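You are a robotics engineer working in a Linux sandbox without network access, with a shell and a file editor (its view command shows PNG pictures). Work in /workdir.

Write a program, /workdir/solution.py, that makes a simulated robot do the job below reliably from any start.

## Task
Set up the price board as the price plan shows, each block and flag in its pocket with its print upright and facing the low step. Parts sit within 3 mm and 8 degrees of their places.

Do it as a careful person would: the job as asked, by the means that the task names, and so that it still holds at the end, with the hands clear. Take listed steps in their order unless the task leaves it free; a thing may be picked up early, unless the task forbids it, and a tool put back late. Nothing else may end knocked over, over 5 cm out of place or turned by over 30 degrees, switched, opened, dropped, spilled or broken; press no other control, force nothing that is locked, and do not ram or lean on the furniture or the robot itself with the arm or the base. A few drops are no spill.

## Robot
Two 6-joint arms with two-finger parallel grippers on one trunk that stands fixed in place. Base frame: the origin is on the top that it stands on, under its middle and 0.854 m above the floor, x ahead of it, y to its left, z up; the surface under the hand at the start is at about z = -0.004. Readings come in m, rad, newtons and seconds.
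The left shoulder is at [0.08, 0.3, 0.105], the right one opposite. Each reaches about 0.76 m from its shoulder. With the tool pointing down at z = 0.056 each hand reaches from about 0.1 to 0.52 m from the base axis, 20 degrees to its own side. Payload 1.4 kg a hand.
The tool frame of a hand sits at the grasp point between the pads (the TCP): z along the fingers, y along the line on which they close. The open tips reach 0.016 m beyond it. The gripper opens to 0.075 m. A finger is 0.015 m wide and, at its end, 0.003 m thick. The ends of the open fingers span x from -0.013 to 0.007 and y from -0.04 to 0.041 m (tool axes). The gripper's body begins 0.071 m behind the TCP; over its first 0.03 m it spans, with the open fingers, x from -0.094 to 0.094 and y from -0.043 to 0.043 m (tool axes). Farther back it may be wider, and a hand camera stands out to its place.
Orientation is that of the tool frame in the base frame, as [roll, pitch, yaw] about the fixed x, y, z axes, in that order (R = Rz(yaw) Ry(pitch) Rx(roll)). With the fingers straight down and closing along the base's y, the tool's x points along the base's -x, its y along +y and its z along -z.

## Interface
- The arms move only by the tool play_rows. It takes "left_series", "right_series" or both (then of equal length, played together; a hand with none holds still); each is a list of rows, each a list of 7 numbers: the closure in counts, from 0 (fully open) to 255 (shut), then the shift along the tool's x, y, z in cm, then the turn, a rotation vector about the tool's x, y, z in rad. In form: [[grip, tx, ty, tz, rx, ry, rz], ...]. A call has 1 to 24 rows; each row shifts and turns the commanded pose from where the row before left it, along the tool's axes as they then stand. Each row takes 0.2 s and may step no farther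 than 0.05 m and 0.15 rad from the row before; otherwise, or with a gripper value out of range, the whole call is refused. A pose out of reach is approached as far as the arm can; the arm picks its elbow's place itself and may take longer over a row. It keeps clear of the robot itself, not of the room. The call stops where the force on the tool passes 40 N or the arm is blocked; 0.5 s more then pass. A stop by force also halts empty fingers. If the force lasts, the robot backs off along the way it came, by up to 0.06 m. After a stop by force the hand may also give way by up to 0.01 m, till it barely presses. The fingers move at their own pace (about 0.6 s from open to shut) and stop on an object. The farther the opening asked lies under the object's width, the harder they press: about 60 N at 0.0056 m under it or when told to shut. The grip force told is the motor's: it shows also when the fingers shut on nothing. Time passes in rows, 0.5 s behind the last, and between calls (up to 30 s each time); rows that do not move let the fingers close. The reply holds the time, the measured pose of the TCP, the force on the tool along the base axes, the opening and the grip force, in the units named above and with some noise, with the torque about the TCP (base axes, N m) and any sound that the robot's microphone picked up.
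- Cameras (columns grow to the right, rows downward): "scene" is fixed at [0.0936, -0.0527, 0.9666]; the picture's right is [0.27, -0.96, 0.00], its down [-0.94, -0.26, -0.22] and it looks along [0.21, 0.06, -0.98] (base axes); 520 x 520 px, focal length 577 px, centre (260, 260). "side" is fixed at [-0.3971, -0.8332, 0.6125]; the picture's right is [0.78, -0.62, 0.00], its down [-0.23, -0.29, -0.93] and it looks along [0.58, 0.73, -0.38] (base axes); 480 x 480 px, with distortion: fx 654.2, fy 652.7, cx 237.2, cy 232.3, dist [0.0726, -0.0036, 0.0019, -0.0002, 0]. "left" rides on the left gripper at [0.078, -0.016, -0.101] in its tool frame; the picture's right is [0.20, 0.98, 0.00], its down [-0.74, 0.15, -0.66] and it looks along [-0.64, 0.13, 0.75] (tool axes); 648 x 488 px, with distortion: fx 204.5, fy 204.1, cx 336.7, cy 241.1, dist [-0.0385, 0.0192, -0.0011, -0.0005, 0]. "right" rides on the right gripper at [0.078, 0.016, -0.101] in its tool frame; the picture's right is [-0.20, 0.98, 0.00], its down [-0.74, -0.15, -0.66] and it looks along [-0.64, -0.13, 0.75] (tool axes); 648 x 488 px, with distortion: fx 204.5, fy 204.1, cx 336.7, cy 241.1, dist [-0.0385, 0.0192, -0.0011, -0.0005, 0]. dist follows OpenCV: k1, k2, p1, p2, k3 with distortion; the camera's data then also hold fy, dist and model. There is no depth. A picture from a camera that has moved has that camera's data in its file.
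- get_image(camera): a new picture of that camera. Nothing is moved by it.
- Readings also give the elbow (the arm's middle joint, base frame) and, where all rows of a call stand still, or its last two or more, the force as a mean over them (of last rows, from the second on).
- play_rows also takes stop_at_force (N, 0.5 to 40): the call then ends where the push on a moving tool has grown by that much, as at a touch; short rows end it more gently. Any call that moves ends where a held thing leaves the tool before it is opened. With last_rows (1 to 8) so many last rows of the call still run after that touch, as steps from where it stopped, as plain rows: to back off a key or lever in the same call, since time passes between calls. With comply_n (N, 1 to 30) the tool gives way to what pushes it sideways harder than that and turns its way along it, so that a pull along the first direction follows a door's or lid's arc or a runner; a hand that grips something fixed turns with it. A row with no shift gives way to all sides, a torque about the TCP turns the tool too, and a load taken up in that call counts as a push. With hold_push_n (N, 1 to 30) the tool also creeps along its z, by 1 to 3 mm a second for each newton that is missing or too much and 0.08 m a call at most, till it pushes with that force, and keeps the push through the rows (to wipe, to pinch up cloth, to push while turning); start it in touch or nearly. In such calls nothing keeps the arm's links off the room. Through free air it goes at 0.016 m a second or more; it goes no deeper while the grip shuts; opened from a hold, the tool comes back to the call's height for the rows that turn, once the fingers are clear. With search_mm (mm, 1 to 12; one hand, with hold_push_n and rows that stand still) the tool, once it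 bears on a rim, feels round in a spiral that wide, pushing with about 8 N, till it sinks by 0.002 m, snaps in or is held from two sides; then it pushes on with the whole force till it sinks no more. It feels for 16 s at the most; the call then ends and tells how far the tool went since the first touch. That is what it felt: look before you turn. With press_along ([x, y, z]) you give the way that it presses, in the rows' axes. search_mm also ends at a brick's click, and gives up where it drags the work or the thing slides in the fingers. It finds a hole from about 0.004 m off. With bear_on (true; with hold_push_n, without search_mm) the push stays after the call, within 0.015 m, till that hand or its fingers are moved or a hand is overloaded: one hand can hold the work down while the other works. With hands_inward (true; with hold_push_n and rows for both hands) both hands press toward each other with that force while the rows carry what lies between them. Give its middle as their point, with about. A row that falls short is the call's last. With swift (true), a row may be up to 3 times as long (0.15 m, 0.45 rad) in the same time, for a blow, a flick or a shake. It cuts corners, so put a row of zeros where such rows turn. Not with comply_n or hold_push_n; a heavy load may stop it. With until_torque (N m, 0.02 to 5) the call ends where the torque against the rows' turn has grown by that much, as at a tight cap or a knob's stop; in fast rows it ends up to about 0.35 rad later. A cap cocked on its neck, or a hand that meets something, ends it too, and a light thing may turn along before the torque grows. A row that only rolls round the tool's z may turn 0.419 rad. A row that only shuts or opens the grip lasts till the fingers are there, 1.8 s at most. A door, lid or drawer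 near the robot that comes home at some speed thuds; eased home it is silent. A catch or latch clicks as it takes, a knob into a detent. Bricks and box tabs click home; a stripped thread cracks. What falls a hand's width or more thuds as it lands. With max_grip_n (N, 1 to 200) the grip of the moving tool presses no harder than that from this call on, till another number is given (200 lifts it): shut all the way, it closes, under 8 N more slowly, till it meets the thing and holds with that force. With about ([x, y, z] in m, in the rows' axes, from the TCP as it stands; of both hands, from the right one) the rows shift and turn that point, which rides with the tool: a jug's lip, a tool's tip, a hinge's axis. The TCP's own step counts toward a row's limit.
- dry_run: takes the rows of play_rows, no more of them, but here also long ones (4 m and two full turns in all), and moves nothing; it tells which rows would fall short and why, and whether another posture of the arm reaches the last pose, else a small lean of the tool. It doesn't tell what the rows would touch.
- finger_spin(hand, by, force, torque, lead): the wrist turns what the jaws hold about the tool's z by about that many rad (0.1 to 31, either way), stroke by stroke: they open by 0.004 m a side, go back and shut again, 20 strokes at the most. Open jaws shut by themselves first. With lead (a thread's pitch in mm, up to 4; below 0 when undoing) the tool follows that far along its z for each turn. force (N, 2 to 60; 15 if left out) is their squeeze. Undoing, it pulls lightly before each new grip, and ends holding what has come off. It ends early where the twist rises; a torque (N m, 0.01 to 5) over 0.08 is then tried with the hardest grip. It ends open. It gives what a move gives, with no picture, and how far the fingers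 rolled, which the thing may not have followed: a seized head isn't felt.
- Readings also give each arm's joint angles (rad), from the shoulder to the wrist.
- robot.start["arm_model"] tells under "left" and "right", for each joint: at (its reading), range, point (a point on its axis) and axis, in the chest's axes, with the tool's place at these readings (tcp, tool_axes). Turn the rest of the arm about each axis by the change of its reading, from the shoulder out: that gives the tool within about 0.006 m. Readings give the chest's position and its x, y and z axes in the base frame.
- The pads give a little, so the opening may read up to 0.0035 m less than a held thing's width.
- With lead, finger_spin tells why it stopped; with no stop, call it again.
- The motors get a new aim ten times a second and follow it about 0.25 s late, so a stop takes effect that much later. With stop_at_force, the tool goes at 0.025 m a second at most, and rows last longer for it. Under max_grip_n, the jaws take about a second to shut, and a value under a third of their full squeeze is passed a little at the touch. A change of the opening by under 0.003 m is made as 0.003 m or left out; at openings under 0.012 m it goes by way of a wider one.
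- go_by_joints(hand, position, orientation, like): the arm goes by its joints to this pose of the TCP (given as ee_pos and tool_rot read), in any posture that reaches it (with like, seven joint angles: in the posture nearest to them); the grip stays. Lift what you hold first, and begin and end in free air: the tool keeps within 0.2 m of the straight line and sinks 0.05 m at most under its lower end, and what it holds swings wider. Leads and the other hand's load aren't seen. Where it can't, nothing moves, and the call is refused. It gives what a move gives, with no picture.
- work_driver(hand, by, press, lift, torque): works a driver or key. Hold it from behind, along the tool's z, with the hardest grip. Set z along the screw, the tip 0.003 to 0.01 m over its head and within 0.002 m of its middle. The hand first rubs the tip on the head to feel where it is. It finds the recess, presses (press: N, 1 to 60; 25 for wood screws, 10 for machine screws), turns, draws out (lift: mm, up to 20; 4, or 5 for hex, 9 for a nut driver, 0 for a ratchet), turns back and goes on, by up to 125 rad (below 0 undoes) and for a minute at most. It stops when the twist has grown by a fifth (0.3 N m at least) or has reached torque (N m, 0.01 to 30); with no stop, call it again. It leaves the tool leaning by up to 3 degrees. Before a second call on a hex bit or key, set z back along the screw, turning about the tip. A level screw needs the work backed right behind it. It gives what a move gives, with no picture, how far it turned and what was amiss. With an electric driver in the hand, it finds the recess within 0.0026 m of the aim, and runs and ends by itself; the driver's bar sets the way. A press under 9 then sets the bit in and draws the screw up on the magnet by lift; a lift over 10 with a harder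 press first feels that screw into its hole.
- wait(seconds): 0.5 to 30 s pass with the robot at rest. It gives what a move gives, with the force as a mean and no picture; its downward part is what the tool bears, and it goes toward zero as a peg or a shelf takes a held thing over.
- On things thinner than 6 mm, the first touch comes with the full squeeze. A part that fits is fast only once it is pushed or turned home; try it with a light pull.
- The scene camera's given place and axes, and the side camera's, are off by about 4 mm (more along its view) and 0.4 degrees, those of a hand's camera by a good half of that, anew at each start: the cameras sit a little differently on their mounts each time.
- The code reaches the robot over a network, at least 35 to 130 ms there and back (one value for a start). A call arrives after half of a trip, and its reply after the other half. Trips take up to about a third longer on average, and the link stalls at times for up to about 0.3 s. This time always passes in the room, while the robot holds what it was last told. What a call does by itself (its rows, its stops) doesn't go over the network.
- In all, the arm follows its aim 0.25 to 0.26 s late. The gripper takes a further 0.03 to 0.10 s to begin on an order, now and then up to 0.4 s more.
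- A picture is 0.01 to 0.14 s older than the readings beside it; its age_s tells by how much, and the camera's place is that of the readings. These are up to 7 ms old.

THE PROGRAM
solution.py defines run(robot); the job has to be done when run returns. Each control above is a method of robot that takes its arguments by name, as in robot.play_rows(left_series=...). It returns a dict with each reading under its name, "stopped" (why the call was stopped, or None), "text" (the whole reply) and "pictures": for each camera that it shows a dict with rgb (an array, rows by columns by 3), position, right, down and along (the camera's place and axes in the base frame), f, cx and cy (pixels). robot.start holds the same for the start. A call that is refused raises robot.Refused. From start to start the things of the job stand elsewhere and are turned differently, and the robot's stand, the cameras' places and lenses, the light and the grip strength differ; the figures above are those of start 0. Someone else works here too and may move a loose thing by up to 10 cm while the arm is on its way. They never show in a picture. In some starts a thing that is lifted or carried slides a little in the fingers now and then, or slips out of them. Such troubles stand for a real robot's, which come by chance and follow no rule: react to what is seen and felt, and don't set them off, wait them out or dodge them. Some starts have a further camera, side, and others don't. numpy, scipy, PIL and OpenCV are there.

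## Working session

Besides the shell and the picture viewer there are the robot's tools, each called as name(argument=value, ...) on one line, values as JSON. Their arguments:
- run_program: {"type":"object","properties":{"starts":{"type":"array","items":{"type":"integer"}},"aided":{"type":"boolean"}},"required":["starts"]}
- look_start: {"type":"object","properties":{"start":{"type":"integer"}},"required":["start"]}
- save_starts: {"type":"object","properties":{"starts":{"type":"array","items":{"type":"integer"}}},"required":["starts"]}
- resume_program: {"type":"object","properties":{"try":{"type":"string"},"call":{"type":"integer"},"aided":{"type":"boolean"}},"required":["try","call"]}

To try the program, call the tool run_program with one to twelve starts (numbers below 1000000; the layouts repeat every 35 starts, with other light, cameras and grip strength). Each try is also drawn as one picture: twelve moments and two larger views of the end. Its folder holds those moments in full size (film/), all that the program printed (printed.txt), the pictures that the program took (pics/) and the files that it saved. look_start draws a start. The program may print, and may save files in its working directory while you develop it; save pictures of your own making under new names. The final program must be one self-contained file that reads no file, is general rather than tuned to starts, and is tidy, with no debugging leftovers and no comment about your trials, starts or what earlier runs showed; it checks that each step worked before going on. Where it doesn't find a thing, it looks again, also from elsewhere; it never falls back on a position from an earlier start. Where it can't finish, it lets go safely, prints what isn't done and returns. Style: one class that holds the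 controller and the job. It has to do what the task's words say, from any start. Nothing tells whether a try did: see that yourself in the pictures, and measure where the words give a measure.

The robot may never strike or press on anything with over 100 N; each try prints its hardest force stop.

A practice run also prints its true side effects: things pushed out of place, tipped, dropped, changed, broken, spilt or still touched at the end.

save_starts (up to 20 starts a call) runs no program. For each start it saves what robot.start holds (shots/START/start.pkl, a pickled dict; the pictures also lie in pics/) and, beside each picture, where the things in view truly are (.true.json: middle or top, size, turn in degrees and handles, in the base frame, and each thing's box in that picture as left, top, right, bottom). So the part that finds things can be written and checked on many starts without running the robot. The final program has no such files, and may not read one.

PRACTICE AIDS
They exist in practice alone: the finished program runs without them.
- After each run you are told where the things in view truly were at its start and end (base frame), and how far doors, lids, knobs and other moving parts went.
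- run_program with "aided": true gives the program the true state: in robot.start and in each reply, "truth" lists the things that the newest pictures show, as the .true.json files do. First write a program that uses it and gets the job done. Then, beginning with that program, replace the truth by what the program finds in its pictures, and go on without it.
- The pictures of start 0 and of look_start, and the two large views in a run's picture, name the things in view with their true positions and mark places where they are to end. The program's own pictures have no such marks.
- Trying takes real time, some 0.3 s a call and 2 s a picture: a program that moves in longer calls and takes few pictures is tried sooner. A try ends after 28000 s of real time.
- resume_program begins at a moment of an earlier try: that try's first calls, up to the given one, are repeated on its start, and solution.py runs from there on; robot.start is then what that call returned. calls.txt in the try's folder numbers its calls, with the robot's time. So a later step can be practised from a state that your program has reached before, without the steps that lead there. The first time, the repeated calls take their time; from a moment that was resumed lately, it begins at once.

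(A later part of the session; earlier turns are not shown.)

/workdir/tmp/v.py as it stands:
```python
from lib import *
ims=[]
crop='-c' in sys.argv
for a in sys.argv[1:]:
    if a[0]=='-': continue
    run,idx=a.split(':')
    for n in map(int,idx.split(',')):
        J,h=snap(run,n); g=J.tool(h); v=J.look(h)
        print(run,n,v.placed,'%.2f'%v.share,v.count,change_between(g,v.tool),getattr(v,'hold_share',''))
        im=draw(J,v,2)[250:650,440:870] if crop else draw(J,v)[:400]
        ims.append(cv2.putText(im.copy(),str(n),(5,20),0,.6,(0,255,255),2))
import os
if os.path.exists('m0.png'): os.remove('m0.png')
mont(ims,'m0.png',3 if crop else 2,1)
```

run_program(starts=[38,40,41,43,44,45,46,47], aided=true)

```text
start 38: the program ran to its end; ended at 594 s after 441 calls; force stops 0; side effects: none; picture: runs/014_start38/film.png
truly, at the start (base frame, m): strudel name block middle [0.449, 0.111, 0.019], turned -76.0 degrees; number block middle [0.246, 0.225, 0.019], turned -76.0 degrees; number block middle [0.304, 0.24, 0.019], turned -76.0 degrees; number block middle [0.404, 0.323, 0.019], turned -76.0 degrees; rolls name block middle [0.472, 0.019, 0.019], turned -76.0 degrees; number block middle [0.175, 0.265, 0.019], turned -76.0 degrees; number block middle [0.233, 0.28, 0.019], turned -76.0 degrees; number block middle [0.347, 0.308, 0.019], turned -76.0 degrees; bagels name block middle [0.426, 0.203, 0.019], turned -76.0 degrees; number block middle [0.361, 0.254, 0.019], turned -76.0 degrees; number block middle [0.189, 0.211, 0.019], turned -76.0 degrees; number block middle [0.29, 0.294, 0.019], turned -76.0 degrees; sale flag middle [0.466, -0.086, 0.025], turned -76.0 degrees; new flag middle [0.524, -0.071, 0.025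], turned -76.0 degrees; rusk pouch middle [0.432, -0.336, 0.006], turned -73.0 degrees; rusk pouch middle [0.405, -0.225, 0.006], turned -78.0 degrees
truly, at the end (base frame, m): strudel name block middle [0.237, 0.019, 0.029], turned -76.0 degrees; number block middle [0.258, -0.063, 0.029], turned -76.0 degrees; number block middle [0.358, -0.071, 0.045], turned -76.0 degrees; number block middle [0.274, -0.125, 0.029], turned -76.0 degrees; rolls name block middle [0.284, 0.03, 0.037], turned -76.0 degrees; number block middle [0.304, -0.052, 0.037], turned -76.0 degrees; number block middle [0.313, -0.082, 0.037], turned -76.0 degrees; number block middle [0.32, -0.113, 0.037], turned -76.0 degrees; bagels name block middle [0.331, 0.041, 0.045], turned -76.0 degrees; number block middle [0.352, -0.04, 0.045], turned -76.0 degrees; number block middle [0.266, -0.094, 0.029], turned -76.0 degrees; number block middle [0.366, -0.102, 0.045], turned -76.0 degrees; sale flag middle [0.373, 0.036, 0.055], turned -76.0 degrees; new flag middle [0.397, -0.061, 0.055], turned -76.0 degrees; shop scale tare button middle [0.276, 0.439, 0.059], slid to -0.0 (shut 0.0, open 0.002); shop scale middle [0.4, 0.532, 0.205], turned -76.0 degrees
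truly, parts that move: shop scale tare button slides from 0 (shut) to 2 (open) mm: -0 at the start, -0 to -0 on the way, -0 at the end

start 40: the program ran to its end; ended at 641 s after 454 calls; force stops 0; side effects: none; picture: runs/014_start40/film.png
truly, at the start (base frame, m): strudel name block middle [0.446, 0.028, 0.019], turned -86.0 degrees; number block middle [0.265, 0.174, 0.019], turned -86.0 degrees; number block middle [0.324, 0.178, 0.019], turned -86.0 degrees; number block middle [0.437, 0.243, 0.019], turned -86.0 degrees; rolls name block middle [0.454, -0.067, 0.019], turned -86.0 degrees; number block middle [0.202, 0.225, 0.019], turned -86.0 degrees; number block middle [0.261, 0.23, 0.019], turned -86.0 degrees; number block middle [0.379, 0.239, 0.019], turned -86.0 degrees; bagels name block middle [0.439, 0.122, 0.019], turned -86.0 degrees; number block middle [0.383, 0.183, 0.019], turned -86.0 degrees; number block middle [0.207, 0.169, 0.019], turned -86.0 degrees; number block middle [0.32, 0.234, 0.019], turned -86.0 degrees; sale flag middle [0.43, -0.169, 0.025], turned -86.0 degrees; new flag middle [0.49, -0.165, 0.025], turned -86.0 degrees; shop scale tare button middle [0.33, 0.379, 0.059], slid to -0.0 (shut 0.0, open 0.002); rusk pouch middle [0.346, -0.296, 0.005], turned -88.0 degrees
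truly, at the end (base frame, m): strudel name block middle [0.222, -0.029, 0.029], turned -85.0 degrees; number block middle [0.229, -0.112, 0.029], turned -85.0 degrees; number block middle [0.328, -0.137, 0.045], turned -85.0 degrees; number block middle [0.234, -0.177, 0.029], turned -85.0 degrees; rolls name block middle [0.269, -0.025, 0.037], turned -85.0 degrees; number block middle [0.277, -0.108, 0.037], turned -85.0 degrees; number block middle [0.279, -0.142, 0.037], turned -86.0 degrees; number block middle [0.282, -0.174, 0.037], turned -85.0 degrees; bagels name block middle [0.318, -0.021, 0.045], turned -85.0 degrees; number block middle [0.325, -0.105, 0.045], turned -85.0 degrees; number block middle [0.232, -0.145, 0.029], turned -85.0 degrees; number block middle [0.33, -0.17, 0.045], turned -86.0 degrees; sale flag middle [0.359, -0.035, 0.055], turned -86.0 degrees; new flag middle [0.368, -0.135, 0.055], turned -85.0 degrees; shop scale tare button middle [0.33, 0.379, 0.059], slid to -0.0 (shut 0.0, open 0.002); rusk pouch middle [0.355, -0.411, 0.006], turned -83.0 degrees
truly, parts that move: shop scale tare button slides from 0 (shut) to 2 (open) mm: -0 at the start, -0 to -0 on the way, -0 at the end

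start 41: the program ran to its end; ended at 674 s after 483 calls; force stops 0; side effects: none; picture: runs/014_start41/film.png
truly, at the start (base frame, m): strudel name block middle [0.477, 0.065, 0.019], turned -78.0 degrees; number block middle [0.279, 0.188, 0.019], turned -78.0 degrees; number block middle [0.337, 0.2, 0.019], turned -78.0 degrees; number block middle [0.441, 0.278, 0.019], turned -78.0 degrees; rolls name block middle [0.496, -0.028, 0.019], turned -78.0 degrees; number block middle [0.21, 0.23, 0.019], turned -78.0 degrees; number block middle [0.268, 0.242, 0.019], turned -78.0 degrees; number block middle [0.383, 0.266, 0.019], turned -78.0 degrees; bagels name block middle [0.458, 0.158, 0.019], turned -78.0 degrees; number block middle [0.395, 0.212, 0.019], turned -78.0 degrees; number block middle [0.221, 0.176, 0.019], turned -78.0 degrees; number block middle [0.326, 0.254, 0.019], turned -78.0 degrees; sale flag middle [0.485, -0.132, 0.025], turned -78.0 degrees; new flag middle [0.544, -0.12, 0.025], turned -78.0 degrees; rusk pouch middle [0.419, -0.269, 0.006], turned -80.0 degrees; shop scale tare button middle [0.317, 0.4, 0.059], slid to -0.0 (shut 0.0, open 0.002)
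truly, at the end (base frame, m): strudel name block middle [0.262, -0.02, 0.029], turned -78.0 degrees; number block middle [0.279, -0.102, 0.029], turned -78.0 degrees; number block middle [0.38, -0.113, 0.045], turned -78.0 degrees; number block middle [0.292, -0.163, 0.029], turned -78.0 degrees; rolls name block middle [0.308, -0.009, 0.037], turned -78.0 degrees; number block middle [0.325, -0.091, 0.037], turned -79.0 degrees; number block middle [0.332, -0.123, 0.037], turned -78.0 degrees; number block middle [0.339, -0.155, 0.037], turned -78.0 degrees; bagels name block middle [0.356, 0.001, 0.045], turned -78.0 degrees; number block middle [0.373, -0.082, 0.045], turned -79.0 degrees; number block middle [0.286, -0.132, 0.029], turned -78.0 degrees; number block middle [0.385, -0.144, 0.045], turned -78.0 degrees; sale flag middle [0.399, -0.008, 0.055], turned -78.0 degrees; new flag middle [0.418, -0.105, 0.055], turned -78.0 degrees; shop scale tare button middle [0.317, 0.4, 0.059], slid to -0.0 (shut 0.0, open 0.002); rusk pouch middle [0.442, -0.381, 0.006], turned -75.0 degrees
truly, parts that move: shop scale tare button slides from 0 (shut) to 2 (open) mm: -0 at the start, -0 to -0 on the way, -0 at the end

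start 43: the program ran to its end; ended at 652 s after 457 calls; force stops 0; side effects: none; picture: runs/014_start43/film.png
truly, at the start (base frame, m): strudel name block middle [0.437, -0.021, 0.018], turned -89.0 degrees; number block middle [0.267, 0.137, 0.018], turned -89.0 degrees; number block middle [0.326, 0.138, 0.018], turned -89.0 degrees; number block middle [0.443, 0.195, 0.018], turned -89.0 degrees; rolls name block middle [0.438, -0.116, 0.018], turned -89.0 degrees; number block middle [0.207, 0.192, 0.018], turned -89.0 degrees; number block middle [0.266, 0.193, 0.018], turned -89.0 degrees; number block middle [0.384, 0.194, 0.018], turned -89.0 degrees; bagels name block middle [0.436, 0.074, 0.018], turned -89.0 degrees; number block middle [0.385, 0.138, 0.018], turned -89.0 degrees; number block middle [0.208, 0.136, 0.018], turned -89.0 degrees; number block middle [0.325, 0.194, 0.018], turned -89.0 degrees; sale flag middle [0.407, -0.217, 0.024], turned -89.0 degrees; new flag middle [0.467, -0.216, 0.024], turned -89.0 degrees; shop scale tare button middle [0.345, 0.338, 0.058], slid to -0.0 (shut 0.0, open 0.002); shop scale middle [0.488, 0.399, 0.204], turned -89.0 degrees
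truly, at the end (base frame, m): strudel name block middle [0.21, -0.063, 0.028], turned -89.0 degrees; number block middle [0.211, -0.147, 0.028], turned -89.0 degrees; number block middle [0.306, -0.178, 0.044], turned -89.0 degrees; number block middle [0.211, -0.211, 0.028], turned -89.0 degrees; rolls name block middle [0.258, -0.062, 0.036], turned -90.0 degrees; number block middle [0.258, -0.146, 0.036], turned -89.0 degrees; number block middle [0.258, -0.179, 0.036], turned -90.0 degrees; number block middle [0.26, -0.211, 0.036], turned -89.0 degrees; bagels name block middle [0.306, -0.061, 0.044], turned -89.0 degrees; number block middle [0.306, -0.146, 0.044], turned -89.0 degrees; number block middle [0.211, -0.179, 0.028], turned -89.0 degrees; number block middle [0.307, -0.21, 0.044], turned -89.0 degrees; sale flag middle [0.346, -0.078, 0.054], turned -89.0 degrees; new flag middle [0.347, -0.177, 0.054], turned -89.0 degrees; shop scale tare button middle [0.345, 0.338, 0.058], slid to -0.0 (shut 0.0, open 0.002); rusk pouch middle [0.317, -0.452, 0.006], turned -86.0 degrees
truly, parts that move: shop scale tare button slides from 0 (shut) to 2 (open) mm: -0 at the start, -0 to -0 on the way, -0 at the end

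start 44: the program ran to its end; ended at 645 s after 454 calls; force stops 0; side effects: none; picture: runs/014_start44/film.png
truly, at the start (base frame, m): strudel name block middle [0.441, -0.01, 0.022], turned -90.0 degrees; number block middle [0.271, 0.149, 0.022], turned -90.0 degrees; number block middle [0.33, 0.149, 0.022], turned -90.0 degrees; number block middle [0.448, 0.206, 0.022], turned -90.0 degrees; rolls name block middle [0.442, -0.105, 0.022], turned -90.0 degrees; number block middle [0.212, 0.205, 0.022], turned -90.0 degrees; number block middle [0.271, 0.205, 0.022], turned -90.0 degrees; number block middle [0.389, 0.206, 0.022], turned -90.0 degrees; bagels name block middle [0.441, 0.085, 0.022], turned -90.0 degrees; number block middle [0.389, 0.15, 0.022], turned -90.0 degrees; number block middle [0.212, 0.149, 0.022], turned -90.0 degrees; number block middle [0.33, 0.205, 0.022], turned -90.0 degrees; sale flag middle [0.41, -0.205, 0.028], turned -90.0 degrees; new flag middle [0.47, -0.205, 0.028], turned -90.0 degrees; shop scale tare button middle [0.351, 0.349, 0.062], slid to -0.0 (shut 0.0, open 0.002); rusk pouch middle [0.318, -0.326, 0.009], turned -92.0 degrees
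truly, at the end (base frame, m): strudel name block middle [0.213, -0.05, 0.032], turned -90.0 degrees; number block middle [0.214, -0.135, 0.032], turned -90.0 degrees; number block middle [0.31, -0.165, 0.048], turned -90.0 degrees; number block middle [0.214, -0.199, 0.032], turned -90.0 degrees; rolls name block middle [0.261, -0.05, 0.04], turned -89.0 degrees; number block middle [0.262, -0.134, 0.04], turned -89.0 degrees; number block middle [0.263, -0.166, 0.04], turned -90.0 degrees; number block middle [0.262, -0.199, 0.04], turned -90.0 degrees; bagels name block middle [0.31, -0.049, 0.048], turned -89.0 degrees; number block middle [0.309, -0.134, 0.048], turned -91.0 degrees; number block middle [0.214, -0.167, 0.032], turned -90.0 degrees; number block middle [0.311, -0.198, 0.048], turned -90.0 degrees; sale flag middle [0.35, -0.066, 0.058], turned -90.0 degrees; new flag middle [0.35, -0.166, 0.058], turned -90.0 degrees; shop scale tare button middle [0.351, 0.349, 0.062], slid to -0.0 (shut 0.0, open 0.002); rusk pouch middle [0.318, -0.441, 0.009], turned -87.0 degrees
truly, parts that move: shop scale tare button slides from 0 (shut) to 2 (open) mm: -0 at the start, -0 to -0 on the way, -0 at the end

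start 45: the program ran to its end; ended at 720 s after 486 calls; force stops 0; side effects: none; picture: runs/014_start45/film.png
truly, at the start (base frame, m): strudel name block middle [0.465, 0.067, 0.022], turned -78.0 degrees; number block middle [0.268, 0.19, 0.022], turned -78.0 degrees; number block middle [0.325, 0.202, 0.022], turned -78.0 degrees; number block middle [0.43, 0.281, 0.022], turned -78.0 degrees; rolls name block middle [0.484, -0.026, 0.022], turned -78.0 degrees; number block middle [0.199, 0.233, 0.022], turned -78.0 degrees; number block middle [0.256, 0.245, 0.022], turned -78.0 degrees; number block middle [0.372, 0.269, 0.022], turned -78.0 degrees; bagels name block middle [0.446, 0.16, 0.022], turned -78.0 degrees; number block middle [0.383, 0.214, 0.022], turned -78.0 degrees; number block middle [0.21, 0.178, 0.022], turned -78.0 degrees; number block middle [0.314, 0.257, 0.022], turned -78.0 degrees; sale flag middle [0.473, -0.13, 0.028], turned -78.0 degrees; new flag middle [0.532, -0.118, 0.028], turned -78.0 degrees; rusk pouch middle [0.406, -0.267, 0.008], turned -80.0 degrees; rusk pouch middle [0.429, -0.379, 0.009], turned -75.0 degrees
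truly, at the end (base frame, m): strudel name block middle [0.25, -0.017, 0.032], turned -78.0 degrees; number block middle [0.267, -0.099, 0.032], turned -79.0 degrees; number block middle [0.367, -0.112, 0.048], turned -79.0 degrees; number block middle [0.28, -0.162, 0.032], turned -79.0 degrees; rolls name block middle [0.298, -0.007, 0.04], turned -78.0 degrees; number block middle [0.313, -0.089, 0.04], turned -79.0 degrees; number block middle [0.321, -0.121, 0.04], turned -78.0 degrees; number block middle [0.327, -0.152, 0.04], turned -79.0 degrees; bagels name block middle [0.344, 0.004, 0.048], turned -78.0 degrees; number block middle [0.36, -0.08, 0.048], turned -79.0 degrees; number block middle [0.273, -0.131, 0.032], turned -79.0 degrees; number block middle [0.373, -0.142, 0.048], turned -79.0 degrees; sale flag middle [0.386, -0.005, 0.058], turned -79.0 degrees; new flag middle [0.407, -0.102, 0.058], turned -79.0 degrees; shop scale tare button middle [0.306, 0.402, 0.062], slid to -0.0 (shut 0.0, open 0.002); rusk pouch middle [0.429, -0.379, 0.009], turned -75.0 degrees
truly, parts that move: shop scale tare button slides from 0 (shut) to 2 (open) mm: -0 at the start, -0 to -0 on the way, -0 at the end

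start 46: the program ran to its end; ended at 732 s after 486 calls; force stops 0; side effects: none; picture: runs/014_start46/film.png
truly, at the start (base frame, m): strudel name block middle [0.479, -0.076, 0.018], turned -99.0 degrees; number block middle [0.335, 0.107, 0.018], turned -99.0 degrees; number block middle [0.394, 0.098, 0.018], turned -99.0 degrees; number block middle [0.519, 0.136, 0.018], turned -99.0 degrees; rolls name block middle [0.465, -0.17, 0.018], turned -99.0 degrees; number block middle [0.285, 0.171, 0.018], turned -99.0 degrees; number block middle [0.344, 0.162, 0.018], turned -99.0 degrees; number block middle [0.46, 0.145, 0.018], turned -99.0 degrees; bagels name block middle [0.493, 0.018, 0.018], turned -99.0 degrees; number block middle [0.452, 0.089, 0.018], turned -99.0 degrees; number block middle [0.277, 0.116, 0.018], turned -99.0 degrees; number block middle [0.402, 0.154, 0.018], turned -99.0 degrees; sale flag middle [0.418, -0.264, 0.024], turned -99.0 degrees; new flag middle [0.478, -0.273, 0.024], turned -99.0 degrees; shop scale tare button middle [0.445, 0.293, 0.058], slid to -0.0 (shut 0.0, open 0.002); rusk pouch middle [0.308, -0.37, 0.004], turned -101.0 degrees
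truly, at the end (base frame, m): strudel name block middle [0.248, -0.081, 0.028], turned -99.0 degrees; number block middle [0.235, -0.165, 0.028], turned -98.0 degrees; number block middle [0.325, -0.21, 0.044], turned -99.0 degrees; number block middle [0.225, -0.228, 0.028], turned -98.0 degrees; rolls name block middle [0.295, -0.089, 0.036], turned -99.0 degrees; number block middle [0.282, -0.171, 0.036], turned -98.0 degrees; number block middle [0.277, -0.203, 0.036], turned -98.0 degrees; number block middle [0.273, -0.235, 0.036], turned -98.0 degrees; bagels name block middle [0.342, -0.095, 0.044], turned -99.0 degrees; number block middle [0.329, -0.178, 0.044], turned -98.0 degrees; number block middle [0.23, -0.197, 0.028], turned -99.0 degrees; number block middle [0.321, -0.241, 0.044], turned -99.0 degrees; sale flag middle [0.379, -0.117, 0.054], turned -99.0 degrees; new flag middle [0.364, -0.216, 0.054], turned -99.0 degrees; rusk pouch middle [0.308, -0.37, 0.004], turned -101.0 degrees; rusk pouch middle [0.291, -0.483, 0.005], turned -96.0 degrees
truly, parts that move: shop scale tare button slides from 0 (shut) to 2 (open) mm: -0 at the start, -0 to -0 on the way, -0 at the end

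start 47: the program ran to its end; ended at 602 s after 439 calls; force stops 0; side effects: none; picture: runs/014_start47/film.png
truly, at the start (base frame, m): strudel name block middle [0.442, 0.054, 0.023], turned -81.0 degrees; number block middle [0.252, 0.187, 0.023], turned -81.0 degrees; number block middle [0.31, 0.196, 0.023], turned -81.0 degrees; number block middle [0.418, 0.269, 0.023], turned -81.0 degrees; rolls name block middle [0.456, -0.04, 0.023], turned -81.0 degrees; number block middle [0.185, 0.234, 0.023], turned -81.0 degrees; number block middle [0.243, 0.243, 0.023], turned -81.0 degrees; number block middle [0.36, 0.26, 0.023], turned -81.0 degrees; bagels name block middle [0.428, 0.148, 0.023], turned -81.0 degrees; number block middle [0.368, 0.205, 0.023], turned -81.0 degrees; number block middle [0.193, 0.179, 0.023], turned -81.0 degrees; number block middle [0.302, 0.251, 0.023], turned -81.0 degrees; sale flag middle [0.44, -0.143, 0.029], turned -81.0 degrees; new flag middle [0.499, -0.135, 0.029], turned -81.0 degrees; rusk pouch middle [0.365, -0.276, 0.009], turned -83.0 degrees; rusk pouch middle [0.382, -0.389, 0.01], turned -78.0 degrees
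truly, at the end (base frame, m): strudel name block middle [0.222, -0.018, 0.033], turned -82.0 degrees; number block middle [0.235, -0.101, 0.033], turned -81.0 degrees; number block middle [0.335, -0.119, 0.049], turned -81.0 degrees; number block middle [0.245, -0.165, 0.033], turned -81.0 degrees; rolls name block middle [0.271, -0.011, 0.041], turned -82.0 degrees; number block middle [0.283, -0.093, 0.041], turned -81.0 degrees; number block middle [0.288, -0.125, 0.041], turned -82.0 degrees; number block middle [0.292, -0.158, 0.041], turned -81.0 degrees; bagels name block middle [0.318, -0.003, 0.049], turned -81.0 degrees; number block middle [0.331, -0.087, 0.049], turned -82.0 degrees; number block middle [0.24, -0.132, 0.033], turned -81.0 degrees; number block middle [0.339, -0.151, 0.049], turned -82.0 degrees; sale flag middle [0.36, -0.013, 0.059], turned -82.0 degrees; new flag middle [0.375, -0.113, 0.059], turned -82.0 degrees; shop scale tare button middle [0.301, 0.397, 0.063], slid to -0.0 (shut 0.0, open 0.002); rusk pouch middle [0.382, -0.389, 0.01], turned -78.0 degrees
truly, parts that move: shop scale tare button slides from 0 (shut) to 2 (open) mm: -0 at the start, -0 to -0 on the way, -0 at the end
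```

```bash
cd /workdir && python3 tmp/rep.py 014; ls runs/014_start38
```

```text
014_start38 PT10 | 18:B Lv0 m-2 ok | 41:R Rv20 53 SET_DOWN ASIDE UNSEATED61[69.1, 169.1, -18.0, -0.0, -0.0, 0.5] | 63:R Rv10 dn | 78:R Lv0 m-2 ok | 97:S Lv0 m-2 ok | 120:5 Lu5 m5 m-1 ok | 149:2 Lu0 m-1 ok | 173:1 Lu0 m5 m-1 ok | 203:9 Lv10 m-1 ok | 225:5 Lv5 m-1 ok | 245:9 Lv5 m-1 ok | 267:8 Lv0 dn | 282:8 Rv0 m-2 ok | 305:8 Lu0 dn <313 hold 0.96 -1.0 3.5 -1.8> | 321:8 Rv5 m-2 ok | 346:8 Lu0 NOPICK | 350:8 Lv15 dn | 366:8 Rv5 m6 <390 view 1 0.52 324> m-1 ok | 395:s Rv10 m0 ok | 415:n Ru20 m-1 ok 433 INSPECT 440 OPEN 0 parts 14 441 END real 801 cpu 64 

014_start40 PT10 | 17:B Lv5 m-2 ok | 42:R Rv0 m-2 ok | 67:S Lv10 forget70 R NEW75 R [38,-82,31,0,0,0] <75 hold 0.88 -3.5 0.2 -0.6> m-2 ok | 89:5 Lu0 dn | 105:5 Ru0 m-1 ok | 127:2 Lv10 m-1 ok | 147:1 Lu5 m0 ok | 169:9 Lu0 dn | 185:9 Rv0 m5 m-1 ok | 212:5 Lu0 dn | 228:5 Rv0 m-1 ok | 248:9 Rv10 m-2 ok | 270:8 Lv0 dn | 286:8 Rv0 m-0 ok | 310:8 Lu0 dn | 326:8 Rv0 m-1 ok | 347:8 Lu0 forget349 8 NEW349 8 [-194,60,13,0,0,-2] forget349 8 NOPICK | 351:8 Lu0 dn | 368:8 Rv0 m-1 ok | 389:s Rv0 m1 ok | 411:n Rv5 m9 m-1 ok 437 INSPECT 453 OPEN 0 parts 14 454 END real 827 cpu 64 

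014_start41 PT10 | 18:B Lv5 m-2 ok | 40:R Rv20 49 SET_DOWN ASIDE UNSEATED57[52.3, 168.5, -18.0, -0.0, -0.0, -0.3] | 59:R Rv5 dn | 74:R Lv0 m-1 ok | 93:S Lv5 m-2 ok | 114:5 Lu0 dn | 131:5 Ru0 m-1 ok 151 BLOCKED left [-218.3 -135.7 25.8] | 154:2 Lv10 m-1 ok | 177:1 Lu0 m0 ok | 199:9 Lu0 dn | 215:9 Rv0 m-1 ok | 241:5 Lu0 dn | 257:5 Rv0 m-1 ok | 281:9 Lv10 m-1 ok | 301:8 Lv0 dn | 317:8 Rv0 m-0 ok | 337:8 Lu0 dn | 353:8 Rv0 m-1 ok | 379:8 Lu0 dn | 395:8 Rv0 m-1 ok | 416:s Rv10 m0 ok | 437:n Ru15 m-2 ok 460 INSPECT 482 OPEN 0 parts 14 483 END real 867 cpu 66 

014_start43 PT10 +R | 18:B Lv5 m-3 ok | 40:R Rv0 m-1 ok | 63:S Rv5 m-2 ok | 90:5 Lu0 dn | 106:5 Ru0 m-0 ok 126 BLOCKED left [-216.7 -139.4 25.7] | 129:2 Lu0 dn | 145:2 Ru0 forget147 2 NEW147 2 [-119,-74,13,0,0,2] forget147 2 NOPICK | 149:2 Ru0 m-0 ok | 169:1 Ru5 m-0 ok | 192:9 Lu0 dn | 208:9 Rv0 m-1 ok | 230:5 Lu0 dn | 246:5 Rv0 m-0 ok | 267:9 Rv5 m-1 ok | 289:8 Lv0 dn | 306:8 Rv0 m0 ok | 328:8 Lu5 dn | 344:8 Rv0 m-0 ok | 366:8 Lu5 dn | 384:8 Rv0 m-0 ok | 404:s Rv0 m0 ok | 425:n Rv0 m1 ok 446 INSPECT 456 OPEN 0 parts 14 457 END real 837 cpu 62 

014_start44 PT10 | 18:B Lv10 m-1 ok | 43:R Rv5 forget46 R NEW46 R [66,45,13,0,0,-1] forget46 R NOPICK | 48:R Ru0 m-1 ok | 67:S Rv10 m-2 ok | 92:5 Lu0 dn | 108:5 Ru0 m-1 ok | 131:2 Lu0 dn | 146:2 Ru0 m-1 ok | 167:1 Ru15 m-2 ok | 189:9 Lu0 dn | 205:9 Rv0 m-1 ok | 227:5 Lu0 dn | 243:5 Rv0 m-1 ok | 267:9 Rv10 m-2 ok | 287:8 Lv0 dn | 303:8 Rv0 m-1 ok | 329:8 Lu0 dn | 345:8 Rv0 m-1 ok | 366:8 Lu5 dn | 382:8 Rv0 m-2 ok | 402:s Rv5 m-1 ok | 422:n Rv0 m-1 ok 441 INSPECT <444 view 1 0.53 682> 453 OPEN 0 parts 14 454 END real 808 cpu 61 

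014_start45 PT10 +R | 18:B Lv5 forget21 B +B forget21 B NOPICK | 23:B Lv5 NOPICK | 27:B Lu5 m-0 ok | 49:R Rv20 61 SET_DOWN ASIDE UNSEATED69[50.9, 169.6, -18.0, -0.0, 0.0, -0.9] | 71:R Rv10 m-1 ok | 99:S Lv10 m-1 ok | 122:5 Lu0 dn | 138:5 Ru0 m-0 ok 162 BLOCKED left [-218.7 -136. 25.8] | 165:2 Lv10 m-1 ok | 186:1 Lu5 m-1 ok | 210:9 Lu0 dn | 228:9 Rv0 m-0 ok | 252:5 Lu0 dn | 268:5 Rv0 m-0 ok | 291:9 Lu15 m1 ok | 314:8 Lv0 dn | 330:8 Rv0 m1 ok | 352:8 Lu0 dn | 369:8 Rv0 <378 hold 0.92 1.3 -4.4 14.5> <381 hold 0.84 -1.3 5.1 -16.9> m-0 ok | 393:8 Lu0 dn <402 hold 0.95 0.5 3.1 -2.3> | 410:8 Rv0 m0 ok | 433:s Rv5 m-2 ok | 455:n Rv10 m1 ok 475 INSPECT 485 OPEN 0 parts 14 486 END real 887 cpu 66 

014_start46 PT10 +9 15 SEARCH 15 OVERVIEW 17 OVERVIEW +R | 25:B Lv10 dn | 41:B Rv0 m-1 ok 59 EXAMINE forget63 R NEW63 R [96,100,13,0,0,0] | 67:R Rv0 forget85 S NEW85 S [0,101,13,0,0,0] m-1 ok | 90:S Rv5 m-1 ok | 116:5 Lu5 dn | 131:5 Ru0 m1 ok | 154:2 Lu0 dn | 170:2 Ru0 m1 ok | 189:1 Ru15 <201 hold 0.30 0.0 0.0 0.0> m1 ok | 212:9 Lu0 dn | 229:9 Rv0 m1 ok | 251:5 Lu0 dn | 266:5 Rv0 m0 ok | 287:9 Rv5 m-0 ok | 312:8 Lv0 dn | 329:8 Rv0 m0 ok | 352:8 Lu5 dn | 368:8 Rv0 m-0 ok | 392:8 Lu10 dn | 408:8 Rv0 m-0 ok | 429:s Rv0 m2 ok | 450:n Rv0 m2 ok 467 INSPECT 485 OPEN 0 parts 14 486 END real 889 cpu 77 

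014_start47 PF0 PF0 PF0 PF0 PF0 PT10 +S +R +s +n 16 SEARCH 16 OVERVIEW +B +8 +8 +8 +2 +5 +5 +1 +9 +9 | 21:B Lv5 m-2 ok | 42:R Rv5 m-1 ok | 68:S Lv5 m-1 ok | 89:5 Lu0 dn | 106:5 Ru0 m-1 ok | 129:2 Lv10 m-1 ok | 150:1 Lu5 m-1 ok | 169:9 Lu0 dn | 185:9 Rv0 m-1 ok | 209:5 Lv15 m-1 ok | 231:9 Lv10 m-1 ok | 250:8 Lv0 dn | 266:8 Rv0 m-1 ok | 292:8 Lu5 NOPICK | 296:8 Lv0 NOPICK | 300:8 Lu5 dn | 316:8 Rv0 m-1 ok | 341:8 Lu5 dn | 357:8 Rv0 m-1 ok | 380:s Rv5 <388 hold 0.98 -1.5 -0.7 8.7> m2 ok | 402:n Rv5 m8 m-3 ok 430 INSPECT <435 view 1 0.54 726> 438 OPEN 0 parts 14 439 END real 790 cpu 58 

calls.txt
film
film.png
log.pkl
notes.txt
printed.txt
solution.py
```

```bash
cd /workdir/tmp && awk '$1>=41 && $1<=62' ../runs/014_start38/notes.txt | cut -c1-200; awk '$1>=40 && $1<=50' ../runs/014_start41/notes.txt | cut -c1-200; awk '$1>=49 && $1<=62' ../runs/014_start45/notes.txt | cut -c1-200; python3 v.py 014_start45:378,381 014_start46:201,63,85 014_start40:70
```

```text
41 PICK R [94.4 95.9 13. ] cert 0.86 right v 20 to [ 39.  -83.9  31. ] t=70
43 look r [102.  95.  60.] 1 0.84 395 inn [ 1.5 -2.1 -6.2  0.1 -1.8 -0.3] brd 1 [-0. -0.  0.]
47 picked True w 25.2 [-0.3  0.  17.9]
50 look r [ 49. -84.  87.] 1 0.91 307 inn [ 4.6 -0.1  1.4  0.7 -0.3 -0.3] hold 0.69 [-1.4 -0.3 -0.7  0.1  0.8 -0.1] brd 1 [-0.  0.  0.]
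53 look r [ 44. -84.  61.] 1 0.89 270 inn [ 0.7  0.3 -0.6 -0.1 -0.3  0.1] hold 0.90 [-0.1 -0.2  0.2  0.3  0.2  0.1] brd 1 [0.  0.1 0.1]
53 SET_DOWN ASIDE
56 look r [115.  85.  64.] 1 0.86 421 inn [-0.4  0.3  0.8  0.  -0.   0.2] hold 0.88 [-0.2 -0.2  0.   0.2 -1.   0.1] brd 1 [-0. -0. -0.]
61 look r [113.  87.  67.] 1 0.89 487 inn [-0.9 -0.3 -0.2 -0.  -0.  -0.1] brd 1 [ 0. -0.  0.]
61 SEATED False [ 69.1 169.1 -18.   -0.   -0.    0.5]
40 PICK R [94.3 97.9 13. ] cert 0.66 right v 20 to [ 38.3 -81.9  31. ] t=67
42 look r [104. 101.  73.] 1 0.85 472 inn [ 4.2  2.6  1.8 -1.3  0.1  0.4] brd 1 [ 0.  -0.   0.1]
45 picked True w 25.0 [ 0.7  0.  17. ]
48 look r [ 44. -81.  78.] 1 0.82 305 inn [ 0.2  1.1 -3.9 -0.5 -0.6  0.3] hold 0.77 [ 0.  -0.4 -0.2 -0.   0.3 -0.1] brd 1 [-0.  -0.1 -0.1]
49 SET_DOWN ASIDE
49 PICK R [94.7 98.2 13. ] cert 0.64 right v 20 to [ 38.  -82.5  31. ] t=80
51 look r [104.  98.  58.] 1 0.69 401 inn [ 1.5  0.6 -7.  -2.8 -3.1  0.1] brd 1 [0. 0. 0.]
57 picked True w 25.2 [-0.7  0.  17.1]
60 look r [ 53. -83.  69.] 1 0.87 302 inn [  6.2   4.4 -12.6  -0.1  -1.4  -0.9] hold 0.79 [ 0.6 -0.2  0.4  0.2 -0.4  0. ] brd 1 [ 0.1 -0.1  0.1]
61 SET_DOWN ASIDETraceback (most recent call last):
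  File "/workdir/tmp/v.py", line 8, in <module>
    J,h=snap(run,n); g=J.tool(h); v=J.look(h)
        ~~~~^^^^^^^
  File "/workdir/tmp/lib.py", line 32, in snap
    K=PriceBoardJob(Record(start=st)); v=make_view(pic(run,3)); K.find_tray(v); K.read_plan(v); _cache['K',run]=K
                                                   ~~~^^^^^^^
  File "/workdir/tmp/lib.py", line 25, in pic
    name,kw,out=runlog(run)[1][n-1]; p=dict(out['pictures'][kw['camera']]); p['rgb']=cv2.imdecode(p['rgb'],1); return p
                                                            ~~^^^^^^^^^^
KeyError: 'camera'
```

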